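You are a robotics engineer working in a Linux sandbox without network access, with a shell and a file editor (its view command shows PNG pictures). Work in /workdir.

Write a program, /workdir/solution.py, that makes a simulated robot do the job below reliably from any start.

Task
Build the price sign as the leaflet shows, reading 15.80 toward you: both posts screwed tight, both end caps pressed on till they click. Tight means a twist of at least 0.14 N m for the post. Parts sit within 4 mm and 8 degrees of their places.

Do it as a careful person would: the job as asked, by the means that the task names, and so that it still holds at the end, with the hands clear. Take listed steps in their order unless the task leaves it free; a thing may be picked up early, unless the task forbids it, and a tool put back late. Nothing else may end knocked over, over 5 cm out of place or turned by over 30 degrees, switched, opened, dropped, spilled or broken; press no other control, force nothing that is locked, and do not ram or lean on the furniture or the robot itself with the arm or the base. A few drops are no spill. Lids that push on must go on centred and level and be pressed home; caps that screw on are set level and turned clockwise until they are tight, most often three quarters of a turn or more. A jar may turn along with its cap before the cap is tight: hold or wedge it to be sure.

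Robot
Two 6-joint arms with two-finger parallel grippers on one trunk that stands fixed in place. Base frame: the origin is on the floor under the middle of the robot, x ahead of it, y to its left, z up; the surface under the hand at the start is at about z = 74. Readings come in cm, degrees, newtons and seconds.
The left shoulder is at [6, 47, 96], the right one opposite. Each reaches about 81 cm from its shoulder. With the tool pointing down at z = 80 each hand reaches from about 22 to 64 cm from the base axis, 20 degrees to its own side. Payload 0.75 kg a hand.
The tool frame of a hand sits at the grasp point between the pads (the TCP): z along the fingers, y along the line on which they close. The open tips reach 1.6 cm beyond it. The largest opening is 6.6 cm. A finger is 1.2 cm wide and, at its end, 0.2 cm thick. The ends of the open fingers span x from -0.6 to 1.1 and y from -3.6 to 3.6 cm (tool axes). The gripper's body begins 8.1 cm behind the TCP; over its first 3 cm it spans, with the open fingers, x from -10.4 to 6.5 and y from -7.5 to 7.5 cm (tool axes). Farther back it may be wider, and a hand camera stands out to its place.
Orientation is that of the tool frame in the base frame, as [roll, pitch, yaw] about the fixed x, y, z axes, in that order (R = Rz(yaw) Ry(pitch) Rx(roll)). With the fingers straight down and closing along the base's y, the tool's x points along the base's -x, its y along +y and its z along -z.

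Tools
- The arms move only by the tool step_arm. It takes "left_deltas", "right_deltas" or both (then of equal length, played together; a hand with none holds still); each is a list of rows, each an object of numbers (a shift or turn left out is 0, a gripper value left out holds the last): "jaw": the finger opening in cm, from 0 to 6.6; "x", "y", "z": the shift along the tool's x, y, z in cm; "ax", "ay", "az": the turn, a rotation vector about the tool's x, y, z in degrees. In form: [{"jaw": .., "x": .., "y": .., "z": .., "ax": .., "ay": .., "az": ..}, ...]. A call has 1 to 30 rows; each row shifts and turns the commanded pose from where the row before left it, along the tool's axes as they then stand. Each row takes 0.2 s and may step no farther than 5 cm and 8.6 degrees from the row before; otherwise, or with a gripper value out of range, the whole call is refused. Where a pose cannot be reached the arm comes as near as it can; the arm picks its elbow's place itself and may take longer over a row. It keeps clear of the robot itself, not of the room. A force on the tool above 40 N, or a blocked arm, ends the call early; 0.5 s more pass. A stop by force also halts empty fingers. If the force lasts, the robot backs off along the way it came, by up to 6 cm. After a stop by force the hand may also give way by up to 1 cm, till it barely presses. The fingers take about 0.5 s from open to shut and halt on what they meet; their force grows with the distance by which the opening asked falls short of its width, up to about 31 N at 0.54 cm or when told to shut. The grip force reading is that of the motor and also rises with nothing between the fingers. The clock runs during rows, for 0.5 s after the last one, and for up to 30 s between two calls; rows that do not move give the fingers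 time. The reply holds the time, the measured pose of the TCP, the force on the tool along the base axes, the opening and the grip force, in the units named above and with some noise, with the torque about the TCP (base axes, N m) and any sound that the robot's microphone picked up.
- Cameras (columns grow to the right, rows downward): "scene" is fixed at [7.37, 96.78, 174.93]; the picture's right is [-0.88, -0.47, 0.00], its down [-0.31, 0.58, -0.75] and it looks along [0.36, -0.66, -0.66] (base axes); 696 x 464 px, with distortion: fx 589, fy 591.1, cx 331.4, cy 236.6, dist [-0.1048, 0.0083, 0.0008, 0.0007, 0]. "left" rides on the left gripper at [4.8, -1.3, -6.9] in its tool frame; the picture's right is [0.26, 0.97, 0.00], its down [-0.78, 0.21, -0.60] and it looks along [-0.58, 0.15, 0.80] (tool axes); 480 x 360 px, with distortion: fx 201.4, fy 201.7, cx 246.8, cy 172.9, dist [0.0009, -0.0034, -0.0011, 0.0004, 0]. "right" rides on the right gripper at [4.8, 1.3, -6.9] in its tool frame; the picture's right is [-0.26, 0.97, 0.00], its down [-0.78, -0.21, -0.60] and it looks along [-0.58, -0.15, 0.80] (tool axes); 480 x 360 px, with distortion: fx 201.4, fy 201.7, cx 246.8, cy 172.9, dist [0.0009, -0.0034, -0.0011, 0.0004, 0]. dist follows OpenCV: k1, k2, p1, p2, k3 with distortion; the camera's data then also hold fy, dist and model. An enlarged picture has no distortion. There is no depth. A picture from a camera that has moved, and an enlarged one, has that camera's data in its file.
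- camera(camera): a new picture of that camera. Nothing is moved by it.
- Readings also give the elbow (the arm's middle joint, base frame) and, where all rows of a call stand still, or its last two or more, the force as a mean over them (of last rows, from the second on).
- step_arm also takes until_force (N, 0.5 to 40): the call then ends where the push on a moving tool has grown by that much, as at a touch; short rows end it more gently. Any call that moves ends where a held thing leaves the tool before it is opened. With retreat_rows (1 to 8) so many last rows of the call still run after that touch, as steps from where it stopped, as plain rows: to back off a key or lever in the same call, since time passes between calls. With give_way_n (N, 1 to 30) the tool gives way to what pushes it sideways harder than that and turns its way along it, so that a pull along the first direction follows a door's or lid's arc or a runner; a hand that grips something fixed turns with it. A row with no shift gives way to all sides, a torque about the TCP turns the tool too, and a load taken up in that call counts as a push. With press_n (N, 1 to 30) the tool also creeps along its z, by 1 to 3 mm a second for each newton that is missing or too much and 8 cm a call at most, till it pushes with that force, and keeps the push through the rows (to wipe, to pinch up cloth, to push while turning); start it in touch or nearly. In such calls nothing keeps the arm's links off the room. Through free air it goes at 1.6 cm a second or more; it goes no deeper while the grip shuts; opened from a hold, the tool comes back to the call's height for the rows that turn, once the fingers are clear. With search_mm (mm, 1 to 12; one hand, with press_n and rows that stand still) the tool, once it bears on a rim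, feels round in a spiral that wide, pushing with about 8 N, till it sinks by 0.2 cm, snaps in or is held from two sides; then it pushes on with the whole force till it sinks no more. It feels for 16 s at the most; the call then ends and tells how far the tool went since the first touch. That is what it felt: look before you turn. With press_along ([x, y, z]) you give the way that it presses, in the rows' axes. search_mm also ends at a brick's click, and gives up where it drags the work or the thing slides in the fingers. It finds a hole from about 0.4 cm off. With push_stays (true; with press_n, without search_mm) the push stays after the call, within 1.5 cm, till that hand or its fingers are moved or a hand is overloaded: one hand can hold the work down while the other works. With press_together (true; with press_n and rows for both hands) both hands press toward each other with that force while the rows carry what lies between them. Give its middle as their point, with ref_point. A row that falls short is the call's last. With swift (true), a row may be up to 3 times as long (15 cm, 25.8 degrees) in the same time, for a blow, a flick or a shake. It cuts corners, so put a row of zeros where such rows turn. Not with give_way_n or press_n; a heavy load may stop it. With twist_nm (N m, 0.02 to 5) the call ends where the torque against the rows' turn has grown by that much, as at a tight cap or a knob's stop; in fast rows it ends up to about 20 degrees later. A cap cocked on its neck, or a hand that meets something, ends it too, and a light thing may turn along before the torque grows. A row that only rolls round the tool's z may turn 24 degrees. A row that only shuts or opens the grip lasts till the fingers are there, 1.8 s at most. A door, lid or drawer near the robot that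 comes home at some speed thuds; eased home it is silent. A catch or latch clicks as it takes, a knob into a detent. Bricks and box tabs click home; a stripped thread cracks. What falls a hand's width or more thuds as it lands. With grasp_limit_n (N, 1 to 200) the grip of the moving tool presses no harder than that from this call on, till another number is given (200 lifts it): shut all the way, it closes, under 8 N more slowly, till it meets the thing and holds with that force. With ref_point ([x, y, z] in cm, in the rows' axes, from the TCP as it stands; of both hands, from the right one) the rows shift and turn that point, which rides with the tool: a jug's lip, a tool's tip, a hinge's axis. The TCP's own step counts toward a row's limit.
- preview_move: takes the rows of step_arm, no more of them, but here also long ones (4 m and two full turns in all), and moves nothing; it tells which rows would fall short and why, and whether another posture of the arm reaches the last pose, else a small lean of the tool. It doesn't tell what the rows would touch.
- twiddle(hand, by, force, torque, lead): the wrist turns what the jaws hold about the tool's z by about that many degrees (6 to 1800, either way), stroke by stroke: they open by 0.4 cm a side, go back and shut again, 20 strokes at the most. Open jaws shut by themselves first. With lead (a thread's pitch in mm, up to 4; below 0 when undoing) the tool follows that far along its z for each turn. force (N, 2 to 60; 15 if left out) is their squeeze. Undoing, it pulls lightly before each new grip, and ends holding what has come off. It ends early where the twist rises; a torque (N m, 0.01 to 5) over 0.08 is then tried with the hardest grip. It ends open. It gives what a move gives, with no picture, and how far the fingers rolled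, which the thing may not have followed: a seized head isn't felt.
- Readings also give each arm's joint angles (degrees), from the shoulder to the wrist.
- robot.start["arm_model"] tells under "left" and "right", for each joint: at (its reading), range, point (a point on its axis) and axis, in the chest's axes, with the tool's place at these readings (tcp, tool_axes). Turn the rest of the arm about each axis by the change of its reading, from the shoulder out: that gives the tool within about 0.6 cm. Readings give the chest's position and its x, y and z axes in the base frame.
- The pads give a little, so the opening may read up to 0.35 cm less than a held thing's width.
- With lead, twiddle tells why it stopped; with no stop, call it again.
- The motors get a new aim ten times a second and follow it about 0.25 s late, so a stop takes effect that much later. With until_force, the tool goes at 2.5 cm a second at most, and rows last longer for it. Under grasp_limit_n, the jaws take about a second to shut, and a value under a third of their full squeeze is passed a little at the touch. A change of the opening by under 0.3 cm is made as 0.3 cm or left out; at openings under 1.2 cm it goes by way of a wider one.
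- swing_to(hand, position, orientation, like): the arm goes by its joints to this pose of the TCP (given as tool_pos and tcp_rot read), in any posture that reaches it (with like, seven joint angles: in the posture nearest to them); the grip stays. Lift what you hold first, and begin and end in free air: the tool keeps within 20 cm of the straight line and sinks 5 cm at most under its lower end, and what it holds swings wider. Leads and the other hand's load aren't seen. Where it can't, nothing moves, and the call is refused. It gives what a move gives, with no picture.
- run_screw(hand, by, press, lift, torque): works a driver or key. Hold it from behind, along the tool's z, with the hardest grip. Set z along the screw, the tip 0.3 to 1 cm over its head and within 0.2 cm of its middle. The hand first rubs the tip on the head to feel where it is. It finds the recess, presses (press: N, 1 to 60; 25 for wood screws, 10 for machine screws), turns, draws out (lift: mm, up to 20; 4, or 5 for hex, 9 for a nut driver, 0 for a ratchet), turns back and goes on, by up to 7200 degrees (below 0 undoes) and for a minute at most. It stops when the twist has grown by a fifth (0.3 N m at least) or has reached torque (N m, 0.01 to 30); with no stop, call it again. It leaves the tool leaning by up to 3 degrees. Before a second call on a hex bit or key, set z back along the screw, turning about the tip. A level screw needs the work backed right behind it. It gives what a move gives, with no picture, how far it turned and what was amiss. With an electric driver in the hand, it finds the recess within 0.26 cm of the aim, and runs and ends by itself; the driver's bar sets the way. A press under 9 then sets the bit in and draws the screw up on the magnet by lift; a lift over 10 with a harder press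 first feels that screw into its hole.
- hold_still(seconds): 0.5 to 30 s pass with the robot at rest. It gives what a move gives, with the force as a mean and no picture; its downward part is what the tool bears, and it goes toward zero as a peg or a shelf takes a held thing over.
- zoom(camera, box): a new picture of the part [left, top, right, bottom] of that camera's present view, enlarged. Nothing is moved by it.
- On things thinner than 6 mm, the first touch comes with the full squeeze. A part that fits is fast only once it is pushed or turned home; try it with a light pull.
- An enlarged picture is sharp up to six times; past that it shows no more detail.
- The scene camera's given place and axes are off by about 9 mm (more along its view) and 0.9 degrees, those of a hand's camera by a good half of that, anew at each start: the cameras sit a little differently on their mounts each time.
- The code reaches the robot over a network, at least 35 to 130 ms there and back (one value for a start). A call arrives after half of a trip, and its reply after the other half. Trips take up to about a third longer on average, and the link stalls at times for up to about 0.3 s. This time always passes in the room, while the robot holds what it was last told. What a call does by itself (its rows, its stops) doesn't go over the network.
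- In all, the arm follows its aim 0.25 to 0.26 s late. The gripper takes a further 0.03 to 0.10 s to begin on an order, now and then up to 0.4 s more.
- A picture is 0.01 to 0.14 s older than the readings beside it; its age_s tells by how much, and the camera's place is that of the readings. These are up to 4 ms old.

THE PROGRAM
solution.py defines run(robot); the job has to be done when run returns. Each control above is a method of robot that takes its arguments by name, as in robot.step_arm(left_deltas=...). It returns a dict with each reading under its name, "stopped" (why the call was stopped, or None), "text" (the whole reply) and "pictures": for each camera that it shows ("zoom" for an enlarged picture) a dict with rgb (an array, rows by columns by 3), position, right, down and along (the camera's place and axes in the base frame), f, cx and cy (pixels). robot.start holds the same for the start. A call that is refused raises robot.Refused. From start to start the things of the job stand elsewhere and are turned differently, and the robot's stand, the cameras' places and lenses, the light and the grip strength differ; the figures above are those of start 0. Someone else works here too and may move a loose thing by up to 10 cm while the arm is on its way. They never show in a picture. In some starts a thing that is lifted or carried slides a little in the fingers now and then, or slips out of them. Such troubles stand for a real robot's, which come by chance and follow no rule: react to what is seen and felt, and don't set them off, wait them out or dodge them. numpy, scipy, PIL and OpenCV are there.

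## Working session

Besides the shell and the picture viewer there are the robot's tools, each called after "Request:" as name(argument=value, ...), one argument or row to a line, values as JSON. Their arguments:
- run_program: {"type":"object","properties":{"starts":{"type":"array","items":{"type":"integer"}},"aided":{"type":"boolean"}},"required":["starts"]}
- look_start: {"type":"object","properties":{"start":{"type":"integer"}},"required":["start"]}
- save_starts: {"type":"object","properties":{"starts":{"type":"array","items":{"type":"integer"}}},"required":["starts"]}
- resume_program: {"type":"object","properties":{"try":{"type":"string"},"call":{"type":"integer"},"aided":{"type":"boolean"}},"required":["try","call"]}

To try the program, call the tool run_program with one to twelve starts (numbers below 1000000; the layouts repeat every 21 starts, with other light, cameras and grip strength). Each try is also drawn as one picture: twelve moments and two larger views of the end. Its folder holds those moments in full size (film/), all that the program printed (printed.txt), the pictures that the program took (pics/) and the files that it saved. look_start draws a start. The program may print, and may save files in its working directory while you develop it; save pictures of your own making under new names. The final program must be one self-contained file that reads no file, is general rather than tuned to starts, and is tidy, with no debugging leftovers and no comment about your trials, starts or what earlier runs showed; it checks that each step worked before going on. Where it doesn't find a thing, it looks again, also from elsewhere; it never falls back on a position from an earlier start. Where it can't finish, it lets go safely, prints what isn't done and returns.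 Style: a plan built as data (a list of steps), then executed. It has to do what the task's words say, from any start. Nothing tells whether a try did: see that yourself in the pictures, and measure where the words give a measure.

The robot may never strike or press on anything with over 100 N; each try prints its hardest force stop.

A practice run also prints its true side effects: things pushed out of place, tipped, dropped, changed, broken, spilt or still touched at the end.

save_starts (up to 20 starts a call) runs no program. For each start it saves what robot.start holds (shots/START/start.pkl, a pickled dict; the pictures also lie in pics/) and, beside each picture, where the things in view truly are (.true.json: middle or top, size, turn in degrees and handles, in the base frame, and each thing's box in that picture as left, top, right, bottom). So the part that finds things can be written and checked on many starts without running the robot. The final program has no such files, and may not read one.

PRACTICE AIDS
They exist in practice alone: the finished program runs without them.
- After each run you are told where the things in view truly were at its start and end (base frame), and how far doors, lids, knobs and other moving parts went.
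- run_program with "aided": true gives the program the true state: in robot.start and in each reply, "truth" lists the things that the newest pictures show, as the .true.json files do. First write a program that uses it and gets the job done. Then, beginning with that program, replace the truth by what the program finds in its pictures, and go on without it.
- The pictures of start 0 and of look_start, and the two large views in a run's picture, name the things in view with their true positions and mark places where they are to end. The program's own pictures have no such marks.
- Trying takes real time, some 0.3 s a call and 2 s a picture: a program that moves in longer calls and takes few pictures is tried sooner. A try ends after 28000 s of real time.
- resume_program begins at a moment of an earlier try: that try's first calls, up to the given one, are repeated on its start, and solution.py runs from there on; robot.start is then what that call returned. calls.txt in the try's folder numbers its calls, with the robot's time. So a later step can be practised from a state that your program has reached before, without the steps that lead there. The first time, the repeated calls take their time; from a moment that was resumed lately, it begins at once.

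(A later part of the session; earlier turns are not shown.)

```bash
cd /workdir; cat src/e_vision.py src/f_arm.py
```

```text
from d_belief import *
# ---------------------------------------------------------------- fitting models to pictures

def likeness(colour, c):
    """How much colours, given against the table's, look like a part's: from 0 to 1."""
    r, g, b = c[..., 0], c[..., 1], c[..., 2]
    top = np.maximum(np.maximum(r, g), b) + 0.02
    if colour == 'red':
        return soft((r - np.maximum(g, b)) / top, 0.22, 0.45)
    if colour == 'yellow':
        return soft((np.minimum(r, g) - b) / top, 0.2, 0.4) * soft(g / top, 0.45, 0.6)
    vivid = 1 - np.minimum(np.minimum(r, g), b) / top
    plain = np.maximum(1 - soft(vivid, 0.3, 0.5), 1 - soft(top, 0.15, 0.25))
    if colour == 'black':
        return plain * (1 - soft(top, 0.42, 0.62))
    if colour == 'grey':
        return plain * (1 - soft(top, 0.65, 0.85))
    return plain


def table_colour(rgb):
    c = rgb[::4, ::4].reshape(-1, 3).astype(np.float32)
    c = c[c.min(1) > 0.6 * c.max(1)]
    if len(c) < 50:
        return np.full(3, 170.0, np.float32)
    light = c.sum(1)
    return np.median(c[light >= 0.8 * np.percentile(light, 90)], axis=0)


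class View:
    """A picture without distortion, its colours against the table's, and the node of its camera."""

    def __init__(self, colours, f, centre, camera, blind=None):
        self.raw, self.f, self.centre, self.camera = colours, f, np.asarray(centre), camera
        self.colours = cv2.GaussianBlur(colours, (0, 0), 0.7)
        self.h, self.w = colours.shape[:2]
        self.blind = np.zeros((self.h, self.w), np.uint8) if blind is None else blind

    def scaled(self, k):
        if k >= 1:
            return self
        small, blind = (cv2.resize(m, None, fx=k, fy=k, interpolation=cv2.INTER_AREA) for m in (self.raw, self.blind))
        return View(small, self.f * k, (self.centre + 0.5) * k - 0.5, self.camera, blind)

    def project(self, P):
        C = apply(inv(self.camera.world), P)
        return self.f * C[..., :2] / np.maximum(C[..., 2:], 0.3) + self.centre, C[..., 2]

    def rays(self, uv):
        d = (np.asarray(uv, float) - self.centre) / self.f
        return np.concatenate([d, np.ones(d.shape[:-1] + (1,))], -1) @ self.camera.world[:3, :3].T

    def on_level(self, uv, z):
        d, c = self.rays(uv), self.camera.at
        return c + d * (z - c[2]) / np.minimum(d[..., 2:], -1e-3)

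    def sample(self, uv):
        uv = uv.astype(np.float32)
        return cv2.remap(self.colours, uv[..., 0], uv[..., 1], cv2.INTER_LINEAR, borderMode=cv2.BORDER_REPLICATE)

    def open_at(self, uv, margin=3):
        ok = (uv > margin).all(-1) & (uv[..., 0] < self.w - 1 - margin) & (uv[..., 1] < self.h - 1 - margin)
        ij = np.where(ok[..., None], uv, 0).round().astype(int)
        return ok & (self.blind[ij[..., 1], ij[..., 0]] == 0)

    def shows(self, body):
        uv, z = self.project(apply(body.world, body.shape.box))
        return z.max() > 1 and (uv.max(0) > 0).all() and (uv.min(0) < (self.w, self.h)).all()

    def paint(self, mask, shape, T, grow=0.0, origin=(0, 0)):
        """Fills a body's silhouette, grown by so many cm, into a mask."""
        for hull in shape.hulls:
            uv, z = self.project(apply(T, hull))
            if z.max() > 0.3:
                outline = cv2.convexHull(((uv - origin).clip(-2e4, 2e4) * 8).astype(np.int32))
                cv2.fillConvexPoly(mask, outline, 255, cv2.LINE_8, 3)
                if grow:
                    cv2.polylines(mask, [outline], True, 255, int(2 * grow * self.f / max(z.mean(), 6)) + 2, cv2.LINE_8, 3)
        return mask

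    def colour_map(self, colour):
        m = likeness(colour, self.colours)
        return m * (1 - soft(self.colours.mean(2), 0.6, 0.95)) if colour == 'metal' else m


class Edges:
    """The points of a body's edges that a view should show, about gap pixels apart."""

    def __init__(self, view, body, others, gap=4.0, most=300):
        self.view, self.body = view, body
        W, eye = body.world, view.camera.at
        S = body.shape.seen_from(apply(inv(W), eye))
        P = apply(W, S[:, :3])
        uv, z = view.project(P)
        tangent, outward = (view.project(P + 0.02 * S[:, k:k + 3] @ W[:3, :3].T)[0] - uv for k in (3, 6))
        n = unit(tangent[:, ::-1] * (1, -1))
        n *= np.sign((outward * n).sum(1) + 1e-9)[:, None]
        keep = np.flatnonzero(view.open_at(uv) & (z > 1.5) & (np.linalg.norm(tangent, axis=1) * z / view.f > 0.004))
        cells = np.c_[np.floor(uv[keep] / gap), np.round(n[keep] * 1.2), S[keep, 9]] @ (1, 1e3, 1e6, 1e7, 1e8)
        keep = keep[np.unique(cells, return_index=True)[1]]
        keep = keep[::len(keep) // (3 * most) + 1]
        free, outer = np.ones(len(keep), bool), S[keep, 9] > 0
        beside = view.rays(uv[keep] + 2.5 * n[keep]) * z[keep, None]
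        for other in {body, *others} if len(keep) else ():
            back = inv(other.world)
            rays = np.vstack([P[keep] - eye, beside]) @ back[:3, :3].T
            direct, past = other.shape.first_hit(apply(back, eye), rays, 0.015).reshape(2, -1)
            free &= (direct > 1) & ((other is body) | (past > 1 - 0.3 / z[keep]))
            if other.shape.colour == body.shape.colour:
                outer &= np.isinf(past)
        stride = free.sum() // most + 1
        keep, self.outer = keep[free][::stride], outer[free][::stride]
        self.local, self.uv, self.n, self.depth = S[keep, :3], uv[keep], n[keep], z[keep]

    def peaks(self, reach):
        """The best few edges in the picture along each normal: their offsets in pixels, and their weights."""
        view, colour, outer = self.view, self.body.shape.colour, self.outer[:, None]
        uv = self.uv[:, None] + np.arange(-reach - 3, reach + 4)[:, None] * self.n[:, None]
        lines = [view.sample(uv + k * (self.n[:, None, ::-1] * (-1, 1))) for k in (-1.5, 0, 1.5)]
        c = sum(lines) / 3
        step = np.linalg.norm(c[:, 4:-2] - c[:, 2:-4], axis=2)
        across = np.linalg.norm((lines[2] - lines[0])[:, 3:-3], axis=2) * 2 / 3
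        strength = step / np.sqrt(3) / (0.25 + c[:, 3:-3].mean(2))
        like = likeness(colour if colour in ('red', 'yellow') else 'plain', c)
        within, without = like[:, :-6], like[:, 6:]
        if colour in ('metal', 'white'):
            fits = within * np.where(outer, 1.0, 0.5 * without)
        elif colour in ('black', 'grey'):
            darker = soft(c[:, 6:].max(2) / (c[:, :-6].max(2) + 0.01), 0.95, 1.3)
            fits = within * np.where(outer, darker, 0.4 * without * (1 - soft(c[:, 6:].max(2), 0.65, 0.85)))
        else:
            fits = within * np.where(outer, 1 - 0.85 * without, 0.5 * without)
        good = (fits * soft(step / (across + 1e-3), 1.0, 2.5) * view.open_at(uv[:, 3:-3], 1)
                * soft(strength, 0.02, 0.1 if colour in ('metal', 'white') else 0.16))
        a, b, c = strength[:, :-2], strength[:, 1:-1], strength[:, 2:]
        weight = np.where((b > a) & (b >= c), good[:, 1:-1], 0)
        where = (np.arange(1 - reach, reach) + 0.5 * (a - c) / np.minimum(a - 2 * b + c, -1e-6)).clip(-reach, reach)
        best = np.argsort(-weight * (1 - 0.3 * np.abs(where) / reach), axis=1)[:, :4]
        return np.take_along_axis(where, best, 1), np.take_along_axis(weight, best, 1)

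    def rates(self, n):
        """How far the points have moved along directions n, and how that changes with a twist of the body."""
        view = self.view
        P = apply(self.body.world, self.local)
        uv, z = view.project(P)
        g = np.c_[n * view.f, -(n * (uv - view.centre)).sum(1)] / z[:, None] @ view.camera.world[:3, :3].T
        return ((uv - self.uv) * n).sum(1), np.c_[g, np.cross(P, g)]

    def agreement(self):
        """The share of the outline that lies on an edge in the picture; None where too little of it shows."""
        if self.outer.sum() < 8:
            return None
        where, weight = self.peaks(4)
        close = np.abs(where) < 1.2 + 0.03 * self.view.f / self.depth[:, None]
        return float(np.minimum(2 * (weight * close).max(1), 1)[self.outer].mean())


def rough_alignment(belief, view, bodies, others):
    """Searches the likeliest errors for the best overlay; returns them and the pixels they may still be off by."""
    sets = [e for e in (Edges(view, body, others, 5.0, 100) for body in bodies) if e.outer.sum() > 3]
    if not sets:
        return np.zeros(len(belief.cov)), 4.0
    eye = belief.rates(view.camera)
    J = np.concatenate([np.stack([e.rates(np.tile(d, (len(e.n), 1)))[1][e.outer] for d in np.eye(2)], 1)
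                        @ (belief.rates(e.body) - eye) for e in sets])
    values, vectors = np.linalg.eigh(belief.cov)
    root = vectors * np.sqrt(values.clip(0))
    _, sizes, modes = np.linalg.svd(J.reshape(-1, len(root)) @ root, full_matrices=False)
    sizes, modes = sizes[:6] / np.sqrt(len(J)), root @ modes[:6].T
    if sizes[0] < 2.5:
        return np.zeros(len(root)), max(3.5 * sizes[0], 4.0)
    step = 2.5
    while np.prod(2 * np.round(3 * sizes / step) + 1) > 5000:
        step *= 1.15
    ticks = [np.arange(-n, n + 1) * step / (size + 1e-9) for size, n in zip(sizes, np.round(3 * sizes / step))]
    grid = np.array(list(itertools.product(*ticks)))
    k, moves, start = min(1.0, 2.0 / step), J @ modes, 0
    small, score = view.scaled(k), np.zeros(len(grid))
    seen = cv2.erode((small.blind == 0).astype(np.uint8), np.ones((3, 3)))
    for colour, group in itertools.groupby(sets, lambda e: e.body.shape.colour):
        uv, n = np.concatenate([np.stack([e.uv, e.n])[:, e.outer] for e in group], 1)
        at = ((uv + 0.5 + np.einsum('pdm,gm->gpd', moves[start:start + len(uv)], grid)) * k - 0.5).astype(np.float32)
        m = cv2.GaussianBlur(small.colour_map(colour), (0, 0), 1.0)
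        gx, gy = (cv2.remap(cv2.Sobel(m, cv2.CV_32F, 1 - a, a) * seen / 2, at, None, cv2.INTER_LINEAR) for a in (0, 1))
        score += np.clip(-(n[:, 0] * gx + n[:, 1] * gy) - np.abs(n[:, 0] * gy - n[:, 1] * gx), 0, 0.8).sum(1)
        start += len(uv)
    return modes @ grid[np.argmax((score + 0.01) * np.exp(-0.015 * (grid ** 2).sum(1)))], 2.2 * step


def fit(belief, view, bodies, others):
    """Corrects the belief so that the bodies lie on the picture's edges; returns how well each of them does."""
    x, reach = rough_alignment(belief, view, bodies, others)
    belief.correct(x)
    reaches = [reach]
    while reaches[-1] > 4.5 or len(reaches) < 2:
        reaches.append(max(reaches[-1] / 2, 4))
    for reach in reaches:
        small = view.scaled(9 / reach)
        reach = int(min(reach, 9) + 0.5)
        sets = [e for e in (Edges(small, body, others) for body in bodies) if len(e.uv) > 3]
        found = [e.peaks(reach) for e in sets]
        eye = belief.rates(view.camera)
        links = [belief.rates(e.body) - eye for e in sets]
        for width in np.geomspace(reach / 2, max(reach / 5, 0.8), 4):
            A, b = np.zeros_like(belief.cov), np.zeros(len(x))
            for e, (where, weight), D in zip(sets, found, links):
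                now, J = e.rates(e.n)
                gap = where - now[:, None]
                w = weight * np.exp(-0.5 * (gap / width) ** 2)
                total = w.sum(1)
                miss = (w * gap).sum(1) / (total + 1e-9)
                noise = 0.2 + 0.4 * width ** 2 + (0.025 * small.f / e.depth) ** 2
                w = total / (total + 0.3) * np.where(e.outer, 1.0, 0.5) / noise / (1 + len(now) / 30)
                A += D.T @ (J.T @ (J * w[:, None])) @ D
                b += D.T @ (J.T @ (w * miss))
            cov = np.linalg.solve(np.eye(len(x)) + belief.cov @ A, belief.cov)
            step = cov @ (b + A @ x) - x
            belief.correct(step)
            x = x + step
    belief.cov = (cov + cov.T) / 2
    marks = {body: Edges(view, body, others).agreement() for body in bodies}
    return {body: mark for body, mark in marks.items() if mark is not None}
from e_vision import *
# ---------------------------------------------------------------- moving an arm

PLAY = slack(0.08, 0.25)


def camera_pose(picture):
    axes = np.c_[picture['right'], picture['down'], picture['along']]
    return pose(picture['position'], Rotation.from_matrix(axes).as_matrix())


class Arm:
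    """One arm: its nodes in the belief, its readings and its motion."""

    def __init__(self, robot, belief, side):
        self.robot, self.belief, self.side, self.chain = robot, belief, side, Chain(side)
        self.mount = belief.add(Node('shoulder', pose(self.chain.shoulder)), slack(0.3, 0.25))
        self.linkage = belief.add(Linkage(self.chain, self.mount), [1.3] * 6 + [0, 0.06, 0.1, 0, 0.3, 0])
        self.tool = belief.add(Node('tool', shape=PALM, parent=self.linkage), PLAY)
        self.fingers = [Node('finger', shape=finger_shape(s, FINGER), parent=self.tool) for s in (-1, 1)]
        self.tips = [Node('tip', shape=finger_shape(s, FINGER[-2:]), parent=self.tool) for s in (-1, 1)]
        self.limbs = [Node('limb', shape=LIMB), Node('limb', shape=LIMB), Node('pedestal', self.mount.T, PEDESTAL)]
        self.bodies = [self.tool, *self.fingers, *self.limbs]
        self.held = self.measured = None
        self.read(robot.start)
        self.aim = self.q
        mounting = inv(self.measured) @ camera_pose(robot.start['pictures'][side])
        self.camera = belief.add(Node(side, mounting, parent=self.tool), slack(0.5, 0.5))

    def read(self, reply):
        R = Rotation.from_euler('xyz', reply[self.side + '_tcp_rot'], degrees=True).as_matrix()
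        T = pose(reply[self.side + '_tool_pos'], R)
        if self.measured is not None:
            distance, turned = apart(self.measured, T)
            kept = np.exp(-distance / 25 - turned / 60)
            self.tool.T = untwist(kept * twist(self.tool.T))
            self.belief.fade(self.tool, kept)
            self.belief.loosen(self.tool, PLAY * np.sqrt(1 - kept ** 2))
        rounded, exact = np.delete(reply[self.side + '_joint angles'], 2), self.chain.solve(T)
        self.measured, self.q = T, exact if np.abs(exact - rounded).max() < 1 else rounded
        self.jaw, self.force = reply[self.side + '_gripper_width'], np.array(reply[self.side + '_ft_force'])
        self.linkage.read(self.q)
        for s, finger, tip in zip((-1, 1), self.fingers, self.tips):
            finger.T = tip.T = pose(s * self.jaw / 2 * Y)
        upper, fore = self.frames(self.q)[:2]
        self.limbs[0].T, self.limbs[1].T = upper @ aligning(Z, UPPER_ARM), fore

    def frames(self, q):
        """Where the upper arm, the forearm and the tool truly are at these readings."""
        upper, fore, _, tool = self.chain.frames(q + self.linkage.error_at(q))
        mount = self.mount.T @ pose(-self.chain.shoulder)
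        return mount @ upper, mount @ fore, mount @ tool @ self.tool.T

    def solve(self, T):
        """The readings at which the tool truly has this pose."""
        q = self.chain.solve(pose(self.chain.shoulder) @ inv(self.mount.T) @ T @ inv(self.tool.T))
        return q - self.linkage.error_at(q)

    def lags(self, q):
        """By how much the command has to lead a joint against gravity and friction: going down, and going up."""
        loads = self.chain.loads(q)
        sag = -(loads + (0, 3.5, 0, 0, 0, 0)) * (0, 0.11, 0.09, 0, 0.1, 0)
        friction = (0.14, 0.19, 0.2, 0.13, 0.18, 0.15) + np.abs(loads) * (0, 0.105, 0.055, 0, 0, 0)
        return np.array([sag - friction, sag + friction])

    def rows(self, aims):
        rows, A = [], self.chain.tool(self.aim)
        for B in self.chain.tool(np.array(aims)):
            distance, turned = apart(A, B)
            count = int(max(distance / 4.8, turned / 8.4)) + 1
            for C in between(A, B, np.arange(1, count + 1) / count):
                v = twist(inv(A) @ C)
                rows.append(dict(zip(('x', 'y', 'z', 'ax', 'ay', 'az'), map(float, np.r_[v[:3], np.degrees(v[3:])]))))
                A = C
        return rows

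    def call(self, control, **arguments):
        reply = getattr(self.robot, control)(**arguments)
        self.read(reply)
        return reply

    def step(self, rows, **options):
        return self.call('step_arm', **{self.side + '_deltas': rows}, **options)

    def send(self, aims, jaw=None):
        rows = self.rows(aims)
        if jaw is not None:
            rows[0]['jaw'] = float(jaw)
        for i in range(0, len(rows), 30):
            stopped = self.step(rows[i:i + 30])['stopped']
            if stopped:
                self.anchor()
                raise Trouble(f'the {self.side} arm was stopped: {stopped}')
        self.aim = aims[-1]

    def anchor(self):
        """Gives the arm an absolute command where it stands, so that later rows start from a known pose."""
        self.aim = self.q + self.lags(self.q).mean(0)
        T = self.chain.tool(self.aim)
        self.call('swing_to', hand=self.side, position=T[:3, 3].tolist(), like=np.insert(self.aim, 2, 0).tolist(),
                  orientation=Rotation.from_matrix(T[:3, :3]).as_euler('xyz', degrees=True).tolist())

    def aims_for(self, path):
        aims, lag = [], self.aim - self.q
        for before, q in zip([self.q, *path], path):
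            down, up = self.lags(q)
            lag = np.where(q - before > 0.01, up, np.where(q - before < -0.01, down, lag))
            aims.append(q + lag)
        return aims

    def paced(self, waypoints, pace):
        """A path through joint waypoints in steps of at most pace cm, slower at both ends."""
        fine = np.vstack([np.linspace(a, b, 20, endpoint=False) for a, b in zip([self.q, *waypoints], waypoints)]
                         + [waypoints[-1]])
        T = self.chain.tool(fine)
        D = inv(T[:-1]) @ T[1:]
        turned = np.degrees(np.arccos(np.clip((np.trace(D, axis1=1, axis2=2) - 2) / 2, -1, 1)))
        cost = np.max([np.linalg.norm(D[:, :3, 3], axis=1) / pace, turned / 6.5, np.abs(np.diff(fine, axis=0)).max(1) / 8], 0)
        clock = np.r_[0, np.cumsum(cost + 1e-9)]
        count = int(clock[-1]) + 2
        speed = np.minimum(np.minimum(np.arange(1, count + 1), np.arange(count, 0, -1)), 2.0)
        ticks = np.cumsum(speed) / speed.sum() * clock[-1]
        return np.stack([np.interp(ticks, clock, column) for column in fine.T], 1)

    def follow(self, waypoints, pace=3.5, jaw=None):
        path = self.paced(waypoints, pace)
        aims = self.aims_for(path)
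        self.send(aims + aims[-1:], jaw)
        return path

    def line(self, T, start=None):
        """Joint waypoints along a straight line of the tool."""
        start = self.tool.world if start is None else start
        distance, turned = apart(start, T)
        count = int(max(distance / 1.5, turned / 6)) + 1
        return self.solve(between(start, T, np.arange(1, count + 1) / count))

    def glide(self, T, pace=1.2):
        waypoints = self.line(T)
        if joint_room(waypoints).min() < -4 or np.abs(np.diff([self.q, *waypoints], axis=0)).max() > 40:
            raise Trouble(f'the {self.side} arm cannot go straight there')
        self.follow(waypoints, pace)

    def nudge(self, T):
        """One correction toward a nearby pose, with the friction of joints that turn back partly taken up."""
        miss, lag = self.solve(T) - self.q, self.aim - self.q
        if not np.abs(miss).max() < 15:
            raise Trouble(f'the {self.side} arm cannot reach that pose')
        down, up = self.lags(self.q)
        give, dead = 0.15 * (up - down), np.array([0.025, 0.05, 0.04, 0.08, 0.08, 0.12])
        lag = np.where(miss > dead, np.maximum(lag, up - give), np.where(miss < -dead, np.minimum(lag, down + give), lag))
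        self.send([self.q + lag + miss])

    def settle(self, T, within=0.07, height=0.15, tries=6):
        for _ in range(tries):
            miss = T[:3, 3] - self.tool.at
            if np.hypot(*miss[:2]) < within and abs(miss[2]) < height and apart(T, self.tool.world)[1] < 6 * within:
                break
            self.nudge(T)

    def grip(self, jaw, **options):
        self.step([{'jaw': float(jaw)}], **options)
```

```bash
cd /workdir; cat src/g_cell.py src/h_grasps.py
```

```text
from f_arm import *
from scipy.sparse.csgraph import shortest_path
# ---------------------------------------------------------------- the workplace: looking and finding a way

ON_TABLE = np.array([1, 1, 0, 0, 0, 1])
PARK = np.array([-60.0, -45, 140, 0, 70, 0])
SIGHT = unit((0, -0.42, 1))  # a direction in which a hand's camera sees past the fingers


class TableMap:
    """A plan of the table in squares of half a cm, with the squares that have been seen to be table."""

    def __init__(self):
        self.points = np.stack(np.meshgrid(np.arange(10, 95, 0.5), np.arange(-70, 70, 0.5), TABLE, indexing='ij'), -1)[:, :, 0]
        self.known = np.zeros(self.points.shape[:2], np.uint8)

    def squares(self, P):
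        return ((P[..., :2] - self.points[0, 0, :2]) * 2).round().astype(np.int32).clip(0, np.subtract(self.known.shape, 1))

    def at(self, values, P):
        return values[tuple(np.moveaxis(self.squares(P), -1, 0))]

    def note(self, view):
        uv, z = view.project(self.points)
        c = view.sample(uv)
        self.known |= view.open_at(uv) & (z > 1) & (c.min(2) > 0.6) & (c.min(2) > 0.8 * c.max(2))

    def from_edge(self):
        inner = cv2.morphologyEx(self.known, cv2.MORPH_OPEN, np.ones((7, 7)))
        rim = max(cv2.findContours(inner, cv2.RETR_EXTERNAL, cv2.CHAIN_APPROX_SIMPLE)[0], key=cv2.contourArea)
        table = cv2.fillConvexPoly(np.zeros_like(inner), cv2.convexHull(rim), 1)
        return cv2.distanceTransform(np.pad(table, 1), cv2.DIST_L2, 5)[1:-1, 1:-1] / 2

    def from_outlines(self, clouds):
        """The distance of each square from the nearest of these clouds of points, seen from above."""
        free = np.ones_like(self.known)
        for cloud in clouds:
            cv2.fillConvexPoly(free, cv2.convexHull(self.squares(cloud)[:, ::-1].copy()), 0)
        return cv2.distanceTransform(free, cv2.DIST_L2, 5) / 2


class Cell:
    """The robot and the things on the table."""

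    def __init__(self, robot):
        self.robot, self.belief, self.things, self.table = robot, Belief(), [], TableMap()
        self.lenses = robot.start['pictures']
        self.scene = self.belief.add(Node('scene', camera_pose(self.lenses['scene'])), slack((0.7, 0.7, 1.2), 0.9))
        self.arms = self.left, self.right = [Arm(robot, self.belief, side) for side in ('left', 'right')]
        self.random = np.random.default_rng(0)

    def other(self, arm):
        return self.right if arm is self.left else self.left

    def bodies_of(self, *nodes):
        return [body for body in self.things if any(body.rides_on(node) for node in nodes)]

    def picture(self, camera, point=None, radius=0.0, fingers_hide=True):
        """A view from a camera: all of it, or enlarged to so many cm round a point."""
        lens = self.lenses[camera.name]
        size = np.array(lens['rgb'].shape[1::-1], float)
        middle, half = size / 2, size / 2
        if point is not None:
            p = apply(inv(camera.world), point)
            ray = p[:2] / max(p[2], 1)
            middle = lens['f'] * ray * (1 + lens['dist'][0] * (ray @ ray)) + (lens['cx'], lens['cy'])
            half = half * np.clip(radius * lens['f'] / max(p[2], 1) / half[1], 1 / 6, 1)
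            middle = middle.clip(half, size - half)
        box = np.r_[middle - half, middle + half].tolist()
        shot = self.robot.zoom(camera=camera.name, box=box)['pictures']['zoom']
        view = View(shot['rgb'] / table_colour(shot['rgb']), shot['f'], (shot['cx'], shot['cy']), camera)
        for arm in self.arms:
            own = camera is arm.camera
            for body in (arm.fingers if fingers_hide else ()) if own else arm.bodies:
                if view.shows(body):
                    view.paint(view.blind, body.shape, body.world, 0.1 if own else 0.8)
        return view

    def outlines(self, but):
        return [apply(body.world, body.shape.skin) for body in self.things if not body.rides_on(but)]

    def take_in(self, view, bodies=None):
        """Fits the things in a view; returns how well each agrees. Those that don't are left out of the fit."""
        others = [body for body in self.things if view.shows(body)]
        bodies = [body for body in others if bodies is None or body in bodies]
        before = self.belief.save()
        marks = fit(self.belief, view, bodies, others)
        if any(mark < 0.4 for mark in marks.values()):
            self.belief.restore(before)
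            trusted = [body for body, mark in marks.items() if mark >= 0.4]
            if 2 * len(trusted) >= len(marks):
                marks.update(fit(self.belief, view, trusted, others))
        return marks

    def look(self, camera, point=None, radius=0.0, bodies=None):
        return self.take_in(self.picture(camera, point, radius), bodies)

    def clearance(self, arm, q, jaw, load=None, skip=(), tips=1.0):
        """For each posture, the least gap of the arm (and of load, points in the tool's frame) to anything.

        The gaps of the fingers' ends, which have to come close, count tips times.
        """
        q = np.atleast_2d(q)
        upper, fore, tool = arm.frames(q)
        hand = hand_spheres(jaw)
        if load is not None:
            hand = np.vstack([hand, np.c_[load, np.full(len(load), 0.2)]])
        limb = np.linspace(6, 30, 7)[:, None] * Z
        P = np.concatenate([points @ T[:, :3, :3].transpose(0, 2, 1) + T[:, None, :3, 3]
                            for T, points in ((tool, hand[:, :3]), (fore, limb))], 1)
        radii = np.r_[hand[:, 3], np.full(len(limb), 4.0)]
        weights = np.where(radii < 0.3, tips, 1.0)
        gaps = ((P[..., 2] - radii - TABLE) * weights).min(1)
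        low, high = (P - radii[:, None]).min(1) - 3, (P + radii[:, None]).max(1) + 3
        for body in self.things + self.other(arm).bodies + arm.limbs[2:]:
            if body.rides_on(arm.tool) or any(body.rides_on(node) for node in skip):
                continue
            W, shape = body.world, body.shape
            corners = apply(W, shape.box)
            near = np.flatnonzero((low < corners.max(0)).all(1) & (high > corners.min(0)).all(1))
            local = apply(inv(W), P[near])
            i, j = np.nonzero((np.abs(local - shape.middle) - (shape.high - shape.middle)).max(2) < radii + 3)
            if len(i):
                np.minimum.at(gaps, near[i], (shape.distance(local[i, j]) - radii[j]) * weights[j])
        return np.minimum(gaps, 3.0)

    def load_of(self, arm):
        if arm.held is None:
            return None
        return apply(inv(arm.tool.world) @ arm.held.world, arm.held.shape.skin)

    def route(self, arm, goal, jaw):
        """Joint waypoints to a posture that keep clear of everything."""
        load = self.load_of(arm)
        ends = np.array([arm.q, goal])
        least = np.minimum(self.clearance(arm, ends, jaw, load) - 0.25, 1.5)
        mixed = [arm.q + (goal - arm.q) * share for share in (0, 0.5, 1)]
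        stops = [q + (0, -up, bend, 0, 0, 0) for q in mixed for up, bend in ((6, 0), (14, 0), (25, 10), (45, 30))]
        stops += [mixed[k % 3] + (0, -25, 15, 0, 0, 0) + self.random.normal(size=6) * (20, 15, 20, 30, 25, 50) for k in range(40)]
        stops = np.clip(stops, LEAST, MOST)
        stops = np.vstack([ends, stops[self.clearance(arm, stops, jaw, load) > 2]])
        spans = np.linalg.norm((stops[:, None] - stops) * (1, 1, 0.8, 0.4, 0.4, 0.25), axis=2)
        lengths, checked = spans + 5, set()
        while True:
            before = shortest_path(lengths, indices=0, return_predecessors=True)[1]
            if before[1] < 0:
                raise Trouble(f'the {arm.side} arm finds no free way')
            way = [1]
            while way[0]:
                way.insert(0, before[way[0]])
            legs = [leg for leg in zip(way, way[1:]) if leg not in checked]
            if not legs:
                return stops[way[1:]]
            for a, b in legs:
                qs = np.linspace(stops[a], stops[b], int(spans[a, b] / 1.2) + 3)
                away = np.linalg.norm((qs[:, None] - ends) * (1, 1, 0.8, 0.4, 0.4, 0.25), axis=2)
                checked.add((a, b))
                if (self.clearance(arm, qs, jaw, load) < np.minimum((least + 0.15 * away).min(1), 1.5)).any():
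                    lengths[a, b] = lengths[b, a] = 0

    def go(self, arm, goal, jaw=None):
        """Takes an arm to a posture; jaw is the opening to take on the way."""
        waypoints = self.route(arm, goal, arm.jaw if jaw is None else max(arm.jaw, jaw))
        arm.follow(waypoints, 3.5 if arm.held is None else 2.5, jaw)

    def park(self, arm):
        if np.abs(arm.q - PARK).max() > 5:
            self.go(arm, PARK)

    def vantages(self, arm, point, distance):
        """Postures from which an arm's camera has a free view of a point, and how far the tool leans in each."""
        out = point - arm.chain.shoulder
        lean, side, roll = np.array(list(itertools.product(range(-10, 70, 10), (-20, 0, 20), range(0, 360, 30))), float).T
        R = turn(Z, np.degrees(np.arctan2(out[1], out[0]))) @ turn(Y, -lean) @ turn(X, side) @ turn(Z, roll) @ DOWN
        eye = R @ arm.camera.T
        sight = distance * eye[:, :3, :3] @ SIGHT
        q = arm.solve(pose(point - eye[:, :3, 3] - sight) @ R)
        good = joint_room(q) > 4
        for body in self.things:
            back = inv(body.world)
            good &= ~(np.abs(body.shape.first_hit(apply(back, point), -sight @ back[:3, :3].T) * distance - 13) < 10)
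        good[good] = self.clearance(arm, q[good], OPEN) > 2
        return q[good], np.hypot(lean, side)[good]
from g_cell import *
import functools
from scipy.spatial import ConvexHull
# ---------------------------------------------------------------- ways to hold and move the parts

BACK_OFF, RISE, GAP = 4.0, 3.6, 1.6
Grasps = namedtuple('Grasps', 'tools openings costs')
Move = namedtuple('Move', 'cost arm tool opening grasp spin')


class Kind:
    """A kind of part: its shape, the ways to hold it and the ways it can rest on the table.

    Each hold is (closing axis, width, points to pinch, how far the tips reach past them, cost); the tool may
    come at the point from any direction across the closing axis. Grasps that a symmetry of the part turns
    into each other form a family. A part that is hard to reach may be taken askew by one of the skews, about
    its x axis: it then turns as the fingers close.
    """

    def __init__(self, shape, holds, centre, symmetry=1, ups=(Z,), skews=()):
        self.shape, self.skews, self.spins = shape, skews, turn(Z, np.arange(symmetry) * 360 / symmetry)
        rows = []
        for closing, width, points, depth, cost in holds:
            spheres = hand_spheres(width + GAP)
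            for point, sign, swing in itertools.product(points, (-1, 1), np.arange(0, 360, 7.5)):
                along = apply(turn(closing, swing), -X if closing[2] else -Z)
                T = pose(point + depth * along, np.c_[np.cross(sign * closing, along), sign * closing, along]) @ pose(-TIP)
                if (shape.distance(apply(T, spheres[:, :3])) - spheres[:, 3]).min() > 0:
                    rows.append((T, point, width, cost, np.cross(closing, point - centre)))
        self.plain, self.points, widths, costs, levers = map(np.array, zip(*rows))
        self.family = np.repeat(np.arange(len(rows)), symmetry)
        self.widths, self.costs, self.tools = widths[self.family], costs[self.family], self.skewed(0)
        self.levers = (self.spins[:, :3, :3] @ levers[:, None, :, None]).reshape(-1, 3)
        self.rests = []
        for up in ups:
            R = aligning(up, Z)
            points = apply(R, np.vstack(shape.hulls))
            self.rests.append(pose(np.r_[-apply(R, shape.middle)[:2], -points[:, 2].min()]) @ R)

    def skewed(self, degrees):
        return (self.spins @ (about(self.points, turn(X, degrees)) @ self.plain)[:, None]).reshape(-1, 4, 4)

    def by_family(self, costs):
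        return costs.reshape(*costs.shape[:-1], -1, len(self.spins)).min(-1)


def along_x(xs, z):
    return [np.array([x, 0, z]) for x in xs]


KINDS = {
    'post': Kind(POST, [(Y, 2.5, [z * Z for z in (1.6, 3.0, 4.2, 5.4, 6.8)], 0.65, 0), (Y, 2.5, [2.4 * Z, 5.8 * Z], 0.25, 2)],
                 4.1 * Z, 24, (Z, X), (15, 30, 42)),
    'cap': Kind(CAP, [(Y, 2.2, [1.1 * Z], 0.55, 0)], 1.1 * Z, 24, (Z, X, -Z)),
    'tile': Kind(TILE, [(Y, 1.0, along_x((-0.7, 0, 0.7), 5.0), 0.8, 0), (X, 3.6, [z * Z for z in (1.5, 3.1, 4.7)], 0.1, 1)],
                 3.1 * Z, 1, (Z, Y, -Y, X, -X, -Z), (6,)),
    'frame': Kind(FRAME, [(Y, 2.8, along_x((-4.5, -2.5, -0.6, 1.5, 3.5), 1.2), 0.55, 0)], (-0.6, 0, 2.4), 1, (Z, Y, -Y), (8,)),
    'rail': Kind(RAIL, [(Y, 2.8, along_x((0, 2, 4, 6), 0.9), 0.4, 0)], 0.9 * Z, 2, (Z, Y), (8, 16)),
    'card': Kind(CARD, [(Y, 0.5, along_x((-3, 0, 3, 5.5, 7.5), 6.5), 0.6, 0)], 3.75 * Z, skews=(6, 10, 14, 18)),
}


class Part(Node):
    """A thing that gets carried."""

    def __init__(self, name, kind):
        super().__init__(name, shape=kind.shape)
        self.kind = kind


@functools.lru_cache
def hand_extremes(jaw):
    spheres = hand_spheres(jaw)
    return spheres[ConvexHull(spheres[:, :3]).vertices]


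def berth(P):
    """How far a part with these points has to stay from where the hands work on the sign."""
    return 2.5 + 0.4 * (P[..., 2].max(-1) - TABLE)


def stations(T):
    """The tool's poses at a grasp, backed off from it, and lifted from it."""
    return np.stack([T, T @ pose(-BACK_OFF * Z), pose(RISE * Z) @ T])


def reach_costs(cell, kind, T, tools):
    """By arm and grasp: what it costs to hold a part at T; infinite where that is out of reach."""
    tools = T @ tools
    lean, wrists = angle(tools[:, :3, 2], -Z), tools[:, :3, 3] - HAND * tools[:, :3, 2]
    fair = lean < 80
    for width in np.unique(kind.widths):
        chosen, spheres = np.flatnonzero(fair & (kind.widths == width)), hand_extremes(width + GAP)
        fair[chosen] = (tools[chosen, 2, :3] @ spheres[:, :3].T - spheres[:, 3]).min(1) + tools[chosen, 2, 3] > TABLE
    room = np.full((2, len(tools)), -1.0)
    for a, arm in enumerate(cell.arms):
        near = fair & (np.linalg.norm(wrists - arm.chain.shoulder, axis=1) < 61)
        room[a, near] = joint_room(arm.solve(stations(tools[near]))).min(0)
    comfort = 3 / (room.clip(0) + 1.5) + (lean / 40) ** 2 + (kind.levers @ T[2, :3] / 3) ** 2 + kind.costs
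    return np.where(room > 0, comfort, np.inf)


def grasps_at(cell, part, T, among=True, crowded=True, skew=0):
    """The grasps of a part at T, with the nearness of other things in their costs if it is crowded there."""
    kind, slant = part.kind, np.radians(abs(skew))
    tools, openings = kind.skewed(skew), kind.widths / np.cos(slant) + 1.3 * np.tan(slant) + GAP
    costs = np.where(among, reach_costs(cell, kind, T, tools), np.inf)
    for (a, arm), opening, k in itertools.product(enumerate(cell.arms), np.unique(openings), range(3)):
        chosen = np.flatnonzero(np.isfinite(costs[a]) & (openings == opening))
        if len(chosen):
            skip = [part, *cell.other(arm).bodies] + ([] if crowded else cell.things)
            gaps = cell.clearance(arm, arm.solve(stations(T @ tools[chosen])[k]), opening, skip=skip, tips=4.0)
            costs[a, chosen] += np.where(gaps > 0, 0.25 / (gaps.clip(0) + 0.15), np.inf)
    return Grasps(tools, openings, costs)


def grasps_now(cell, part):
    """The grasps of a part where it is, askew only if there is no good straight one."""
    best, least = None, np.inf
    for skew in (0, *(s * size for size in part.kind.skews for s in (1, -1))):
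        if abs(skew) / max(part.kind.skews, default=1) * 3 + 4 * bool(skew) < least:
            grasps = grasps_at(cell, part, part.world, skew=skew)
            cost = grasps.costs.min() + abs(skew) / max(part.kind.skews, default=1) * 3 + 2 * bool(skew)
            if cost < least:
                best, least = grasps, cost
    if best is None:
        raise Trouble(f'the {part.name} is out of reach')
    return best


def best_move(cell, kind, start, end):
    """The cheapest way to take a part by one of the grasps start and leave it by one of the grasps end."""
    total = kind.by_family(start.costs) + kind.by_family(end.costs)
    a, family = np.unravel_index(total.argmin(), total.shape)
    first, last = (np.where(kind.family == family, grasps.costs[a], np.inf).argmin() for grasps in (start, end))
    return Move(total.min(), cell.arms[a], start.tools[first], start.openings[first], first,
                kind.tools[last] @ inv(kind.tools[first]))


def free_spots(cell, part, zone, count):
    """Poses in which a part could rest on the table; what each costs to pass through, and to stay in."""
    table, draw = cell.table, cell.random
    T = (pose(draw.uniform((24, -56, TABLE), (60, 56, TABLE), (30 * count, 3))) @ turn(Z, draw.uniform(0, 360, 30 * count))
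         @ draw.choice(part.kind.rests + part.kind.rests[:1], 30 * count))
    P = part.shape.footing @ T[:, :3, :3].transpose(0, 2, 1) + T[:, None, :3, 3]
    room, edge, aside = (table.at(distances, P).min(1) for distances in
                         (table.from_outlines(cell.outlines(part)), table.from_edge(), table.from_outlines(zone)))
    good = np.flatnonzero((room > 2.5) & (edge > 3))[:count]
    staying = np.where(aside > berth(P) + 1.5, 4 * (1 - soft(aside, 3, 10)), np.inf)
    return T[good], 3 + 8 / room[good] + 4 / edge[good] + angle(T[good, 2, :3], Z) / 60, staying[good]


def best_stop(cell, part, start, end, zone):
    """The first stop on the cheapest way over spots on the table to one of the grasps end: cost, pose and move."""
    kind = part.kind
    spots, passing, staying = free_spots(cell, part, zone, 300)
    holds = np.array([kind.by_family(reach_costs(cell, kind, T, kind.tools)) for T in spots]).reshape(len(spots), -1)
    first, last, checked = kind.by_family(start.costs).ravel(), kind.by_family(end.costs).ravel(), {}
    for _ in spots:
        rest = passing + staying + (holds + last).min(1)
        for _ in range(3):
            rest = np.minimum(rest, passing + (holds + (holds + rest[:, None]).min(0)).min(1))
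        total = rest + (holds + first).min(1)
        k = total.argmin()
        if np.isinf(total[k]):
            break
        if k in checked:
            move = best_move(cell, kind, start, checked[k])
            return total[k], spots[k], move
        checked[k] = grasps_at(cell, part, spots[k])
        holds[k] = kind.by_family(checked[k].costs).ravel()
    return np.inf, None, None
```

```bash
cd /workdir; cat src/j_skills.py src/k_job.py
```

```text
from h_grasps import *
# ---------------------------------------------------------------- handling the parts

Place = namedtuple('Place', 'parent T depth')
IN_HAND = slack((0.1, 0.01, 0.1), (0.2, 1.5, 0.2))


class Lost(Trouble):
    """A part is not where it was believed to be."""

    def __init__(self, part):
        super().__init__(f'the {part.name} is not where it was')
        self.part = part


class Handler(Cell):
    """Picks parts up, puts them down and seats them."""

    def calibrate(self, arm, landmarks):
        """Shows an arm's camera its own fingers, and known things from several sides."""
        self.park(self.other(arm))
        landmarks = sorted(landmarks, key=lambda body: np.linalg.norm(body.middle - arm.chain.shoulder))[:3]
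        taken = []
        for body, distance in zip(itertools.cycle(landmarks), (34, 28, 24, 22, 22, 22)):
            q, lean = self.vantages(arm, body.middle, distance)
            if not len(q):
                continue
            novelty = np.linalg.norm((q[:, None] - taken) * (1, 1, 1, 0.7, 0.7, 0.5), axis=2).min(1) if taken else -np.abs(q[:, 5])
            taken.append(q[np.argmax(novelty - lean)])
            self.go(arm, taken[-1], OPEN)
            if len(taken) == 1:
                for jaw in (4.0, OPEN):
                    arm.grip(jaw)
                    fit(self.belief, self.picture(arm.camera, apply(arm.tool.world, TIP), 2 + jaw / 4, False), arm.tips, [])
            self.look(arm.camera)

    def confirm(self, view, part, spread, axes=None):
        """Finds a part in a view, allowing for ever larger shifts; returns how well it then agrees."""
        before, best, kept = self.belief.save(), -1.0, None
        for k in (1, 4, 12):
            self.belief.restore(before)
            self.belief.loosen(part, k * spread, axes)
            mark = self.take_in(view).get(part, 0.0)
            if kept is None or mark > max(best + 0.1, 0.5):
                best, kept = mark, self.belief.save()
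            if best > 0.7:
                break
        self.belief.restore(kept)
        return best

    def check_lying(self, arm, part, point=None, radius=0.0):
        view = self.picture(arm.camera, point, radius)
        spread = slack(0.1, 1.0) * ON_TABLE if part.parent is None else slack(0.02, 0.4)
        if self.confirm(view, part, spread, pose(part.middle)) < 0.45:
            raise Lost(part)

    def check_held(self, arm, point=None, radius=0.0):
        part = arm.held
        if arm.jaw < arm.grip_width - 0.3:
            arm.held = None
            raise Lost(part)
        if self.confirm(self.picture(arm.camera, point, radius), part, IN_HAND, arm.tool.world) < 0.35:
            raise Trouble(f'the {part.name} has shifted in the fingers')

    def pick(self, part, move):
        arm, kind = move.arm, part.kind

        def tool(back):
            return part.world @ move.tool @ pose(-back * Z)

        self.park(self.other(arm))
        self.go(arm, arm.solve(tool(BACK_OFF)), move.opening)
        self.check_lying(arm, part)
        arm.glide(tool(1.8))
        self.check_lying(arm, part, tool(0)[:3, 3], 5)
        arm.glide(tool(0))
        arm.settle(tool(0), 0.12, 0.12)
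        skew = apart(move.tool, kind.tools[move.grasp])[1]
        arm.grip(0)
        log('   jaw', arm.jaw, kind.widths[move.grasp], 'lean', angle(arm.tool.world[:3, 2], -Z), 'skew', skew)
        if not -0.45 < arm.jaw - kind.widths[move.grasp] < 0.25 + skew / 30:
            self.withdraw(arm, move.opening)
            raise Lost(part)
        arm.held, arm.grip_width = part, min(arm.jaw, kind.widths[move.grasp])
        self.belief.attach(part, arm.tool)
        part.T = part.T @ move.tool @ inv(kind.tools[move.grasp])
        self.belief.loosen(part, slack((0.03 + skew / 100, 0.3, 0.03 + skew / 100), (4, 0.5 + skew / 10, 4)), arm.tool.world)
        self.belief.constrain(part, arm.tool, arm.tool.world @ inv(kind.tools[move.grasp]), arm.tool.world,
                              slack((np.inf, 0.03, np.inf), (0.5, np.inf, 0.5)))
        arm.glide(pose(RISE * Z) @ arm.tool.world)
        self.check_held(arm)

    def withdraw(self, arm, opening):
        """Opens the fingers and draws them back."""
        arm.grip(min(opening, OPEN))
        for way in (arm.tool.world @ pose(-BACK_OFF * Z), pose(BACK_OFF * Z) @ arm.tool.world):
            if joint_room(arm.line(way)).min() > -4:
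                return arm.glide(way)

    def let_go(self, arm, T, parent, spread):
        """Leaves the held part, which is to come to rest at T, and looks at it."""
        part, arm.held = arm.held, None
        self.belief.attach(part, parent)
        self.belief.loosen(part, slack(0.3, 3))
        self.belief.constrain(part, parent, T, pose(part.middle), spread)
        self.withdraw(arm, arm.grip_width + GAP + 0.2)
        self.check_lying(arm, part)

    def bring_over(self, arm, goal, height):
        """Takes the held part to so high over its goal, which is a function; returns the tool's pose by height."""
        def above(h):
            return pose(h * Z) @ goal() @ inv(arm.held.T)

        if joint_room(arm.solve(np.array([above(RISE), above(0)]))).min() < -3:
            raise Trouble(f'the {arm.held.name} cannot be brought there as it is held')
        self.go(arm, arm.solve(above(RISE + 0.5)))
        self.check_held(arm)
        arm.glide(above(height))
        return above

    def put(self, arm, spot):
        """Sets the held part down on the table."""
        above = self.bring_over(arm, lambda: spot, 1.0)
        self.check_held(arm)
        arm.glide(above(0.3))
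        arm.settle(above(0.3), 0.2, 0.3)
        arm.glide(above(-0.3))
        spot = pose((arm.held.middle - apply(spot, arm.held.shape.middle)) * (1, 1, 0)) @ spot
        self.let_go(arm, spot, None, slack((0.3, 0.3, 0.005), (0.05, 0.05, 5)))

    def lower(self, arm, place, spin):
        """Guides the held part into its place; returns how high over its seat it has come to rest."""
        part = arm.held

        def goal():
            return place.parent.world @ place.T @ spin

        def height():
            return part.at[2] - goal()[2, 3]

        above = self.bring_over(arm, goal, place.depth + 1.0)
        mouth, span = goal()[:3, 3] + place.depth * Z, np.linalg.norm(part.shape.high - part.shape.low)
        self.look(self.scene, mouth, 5 + span / 2)
        self.check_held(arm, mouth, 4 + span / 4)
        arm.settle(above(place.depth + 0.4), 0.1, 0.2)
        self.check_held(arm, mouth, 4 + span / 4)
        arm.settle(above(place.depth + 0.2), 0.06, 0.2)
        for h in (place.depth - 0.2, place.depth - 0.6):
            arm.nudge(above(h))
        if height() < place.depth - 0.3:
            arm.glide(pose(-(height() + 0.4) * Z) @ arm.tool.world, 0.6)
        return height()


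# ---------------------------------------------------------------- drawing the base within reach

WORK = pose((38, 3, TABLE)) @ turn(Z, -90)
FRICTION_RADIUS = 10.0
STUDS = np.array([(s * STUD_X, 0, BASE_TOP) for s in (-1, 1)])


def towed(T, stud, shift):
    """The poses through which the base slides when one of its studs is drawn along a straight line."""
    poses, count = [T], int(np.linalg.norm(shift) / 0.7) + 1
    for _ in range(count):
        along, across = (shift @ poses[-1][:3, :2]) / count
        across /= 1 + (STUD_X / FRICTION_RADIUS) ** 2
        half = turn(Z, np.degrees(stud[0] * across / FRICTION_RADIUS ** 2) / 2)
        poses.append(poses[-1] @ half @ pose((along, across, 0)) @ half)
    return poses


def stud_grips(point, way):
    """Tool poses that pinch a stud at a point so that a pad, and not friction, draws it that way; and their costs."""
    off, flip, slope, tilt = np.array(list(itertools.product((0, -18, 18, -35, 35), (0, 180), (0, -12, 12, -24, 24),
                                                             range(-50, 60, 10))), float).T
    R = turn(Z, np.degrees(np.arctan2(way[1], way[0])) + off + flip - 90) @ turn(X, slope) @ turn(Y, tilt) @ DOWN
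    lift = 0.2 + 0.5 * np.abs(R[:, 2, 1]) + 0.55 * np.abs(R[:, 2, 0])
    tips = point + lift[:, None] * Z + 0.5 * R[:, :3, 2] * (1, 1, 0)
    return pose(tips) @ R @ pose(-TIP), (off / 25) ** 2 + (slope / 18) ** 2 + (tilt / 35) ** 2


def next_pull(cell, base):
    """The pull on a stud that takes the base nearest to where the work is done: arm, stud, tool pose and shift."""
    table, goal = cell.table, apply(WORK, STUDS)
    room = np.minimum(table.from_outlines(cell.outlines(base)), table.from_edge())
    least = min(1.5, table.at(room, apply(base.world, BASE.skin)).min())

    def miss(T):
        return np.linalg.norm(apply(T, STUDS) - goal) + 0.1 * max(apart(T, WORK)[1] - 30, 0)

    options = []
    for (stud, target), swerve, share in itertools.product(zip(STUDS, goal), (0, -20, 20, -45, 45), (1.25, 1, 0.75, 0.5, 0.3, 0.15)):
        shift = apply(turn(Z, swerve), target - apply(base.world, stud))
        shift *= share * min(1, 14 / np.linalg.norm(shift))
        poses = towed(base.world, stud, shift)
        if miss(poses[-1]) < miss(base.world) - 0.3 and min(table.at(room, apply(T, BASE.skin)).min() for T in poses) >= least:
            options.append((miss(poses[-1]), stud, shift))
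    best = (np.inf, None)
    for left, stud, shift in sorted(options, key=lambda option: option[0]):
        tools, costs = stud_grips(apply(base.world, stud), shift)
        path = np.array([pose(s * shift) @ tools for s in np.linspace(0, 1, 6)] + [tools @ pose(-BACK_OFF * Z)])
        for arm in cell.arms if left < best[0] else ():
            q = arm.solve(path)
            room_left = joint_room(q).min(0)
            total = np.where(room_left > 0, left + 1.5 * costs + 6 / (room_left.clip(0) + 1.5), np.inf)
            for k in np.argsort(total)[:25]:
                if total[k] < best[0] and cell.clearance(arm, q[:, k], 2.2, skip=[base, *cell.other(arm).bodies]).min() > 0.6:
                    best = (total[k], (arm, stud, tools[k], shift))
    if best[1] is None:
        raise Trouble('no way is found to draw the base nearer')
    return best[1]
from j_skills import *
# ---------------------------------------------------------------- the job

PRICE = '15.80'
Step = namedtuple('Step', 'title action arguments')
FROM_ABOVE = (KINDS['post'].tools[:, 2, 2] < -0.999) & (KINDS['post'].tools[:, 2, 3] > 7)


class Builder(Handler):
    """The steps of the job."""

    def lane(self):
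        """The part of the table over which the base has yet to slide, and where the sign is built."""
        return [np.vstack([apply(T, BASE.skin) for T in (self.base.world, WORK)])]

    def in_lane(self, part):
        P = apply(part.world, part.shape.skin)
        return part.parent is None and self.table.at(self.table.from_outlines(self.lane()), P).min() < berth(P)

    def stage(self, part, end, clear):
        """Moves a part over the table until one move takes it to one of the grasps end; returns that move."""
        for _ in range(5):
            start = grasps_now(self, part)
            direct, in_way = best_move(self, part.kind, start, end), clear and self.in_lane(part)
            if direct.cost < 7 and not in_way:
                return direct
            cost, spot, move = best_stop(self, part, start, end, self.lane() if clear else [])
            if direct.cost <= cost and np.isfinite(direct.cost) and not in_way:
                return direct
            if move is None:
                break
            self.pick(part, move)
            self.put(move.arm, spot @ move.spin)
        raise Trouble(f'no way is found to bring the {part.name} to its place')

    def make_ready(self, part, T):
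        """Clears a part out of the base's lane, to where it can be taken to the pose T on the base."""
        self.stage(part, grasps_at(self, part, WORK @ T, FROM_ABOVE if part.shape is POST else True, False), True)

    def draw_base(self):
        base = self.base
        for _ in range(12):
            if apart(base.world, WORK)[0] < 1.5 and apart(base.world, WORK)[1] < 4:
                return
            arm, stud, tool, shift = next_pull(self, base)
            tool = inv(base.world) @ tool
            self.park(self.other(arm))
            self.go(arm, arm.solve(base.world @ tool @ pose(-BACK_OFF * Z)), 2.2)
            self.check_lying(arm, base)
            arm.glide(base.world @ tool @ pose(-1.8 * Z))
            self.check_lying(arm, base, apply(base.world, stud), 6)
            arm.glide(base.world @ tool)
            arm.settle(base.world @ tool, 0.15, 0.1)
            arm.grip(0)
            start, gripped = base.world, arm.tool.world
            count = int(np.linalg.norm(shift) / 4) + 1
            for k in range(1, count + 1):
                if not 0.45 < arm.jaw < 1.3:
                    break
                try:
                    arm.glide(pose(shift * k / count) @ gripped, 0.8)
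                except Trouble:
                    break
                finally:
                    base.T = towed(start, stud, (arm.tool.at - gripped[:3, 3]) * (1, 1, 0))[-1]
                log('   drag', arm.tool.at - gripped[:3, 3] - shift * k / count, arm.force, arm.jaw)
            self.belief.loosen(base, slack(0.3, 2.0) * ON_TABLE)
            arm.anchor()
            self.withdraw(arm, 2.2)
            predicted = base.world
            self.check_lying(arm, base)
            log('  pull', arm.side, stud[0], shift, 'pred err', twist(inv(predicted) @ base.world) * [1, 1, 1, 57, 57, 57], base.at, heading(base.world))
        raise Trouble('the base could not be drawn within reach')

    def fetch(self, part, place):
        end = grasps_at(self, part, place.parent.world @ place.T, FROM_ABOVE if part.shape is POST else True)
        move = self.stage(part, end, False)
        self.pick(part, move)
        return move

    def seat(self, part, place):
        move = self.fetch(part, place)
        left = self.lower(move.arm, place, move.spin)
        log('  lowered', part.name, left, twist(inv(place.parent.world @ place.T @ move.spin) @ part.world) * [1, 1, 1, 57, 57, 57])
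        return move

    def plan(self):
        base, frame = self.base, self.frame
        posts = [(part, Place(base, pose(stud), 1.3)) for part, stud in zip(self.posts, STUDS)]
        caps = [(part, Place(frame, pose((s * PIN_X, 0, UPRIGHT_TOP + RAIL_TOP)), 1.3)) for part, s in zip(self.caps, (-1, 1))]
        tiles = [(self.tiles[sign], Place(frame, pose((x, 0, BEAM_TOP)), 2.0)) for sign, x in zip(PRICE, SLOT_X)]
        framing = frame, Place(base, pose((BASE_TOP + POST_TOP) * Z), 1.6)
        railing = self.rail, Place(frame, pose(UPRIGHT_TOP * Z), 2.7)
        offer = self.card, Place(frame, pose((UPRIGHT_TOP + RAIL_TOP) * Z), 1.4)
        return ([Step(f'make the {part.name} ready', self.make_ready, (part, place.T if place.parent is base else framing[1].T @ place.T))
                 for part, place in caps + posts + [framing, railing]]
                + [Step('draw the base within reach', self.draw_base, ())]
                + [Step('screw a post tight', self.screw, job) for job in posts]
                + [Step(f'seat the {job[0].name}', self.insert, job) for job in [framing, *tiles, railing]]
                + [Step('press an end cap on', self.press_on, job) for job in caps]
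                + [Step('seat the offer card', self.insert, offer)])

    def insert(self, part, place):
        move = self.seat(part, place)
        self.let_go(move.arm, place.parent.world @ place.T @ move.spin, place.parent, slack((0.05, 0.03, 0.01), (0.5, 0.1, 0.3)))

    def screw(self, part, place):
        move = self.seat(part, place)
        raise SystemExit

    def press_on(self, part, place):
        move = self.seat(part, place)
        raise SystemExit
```

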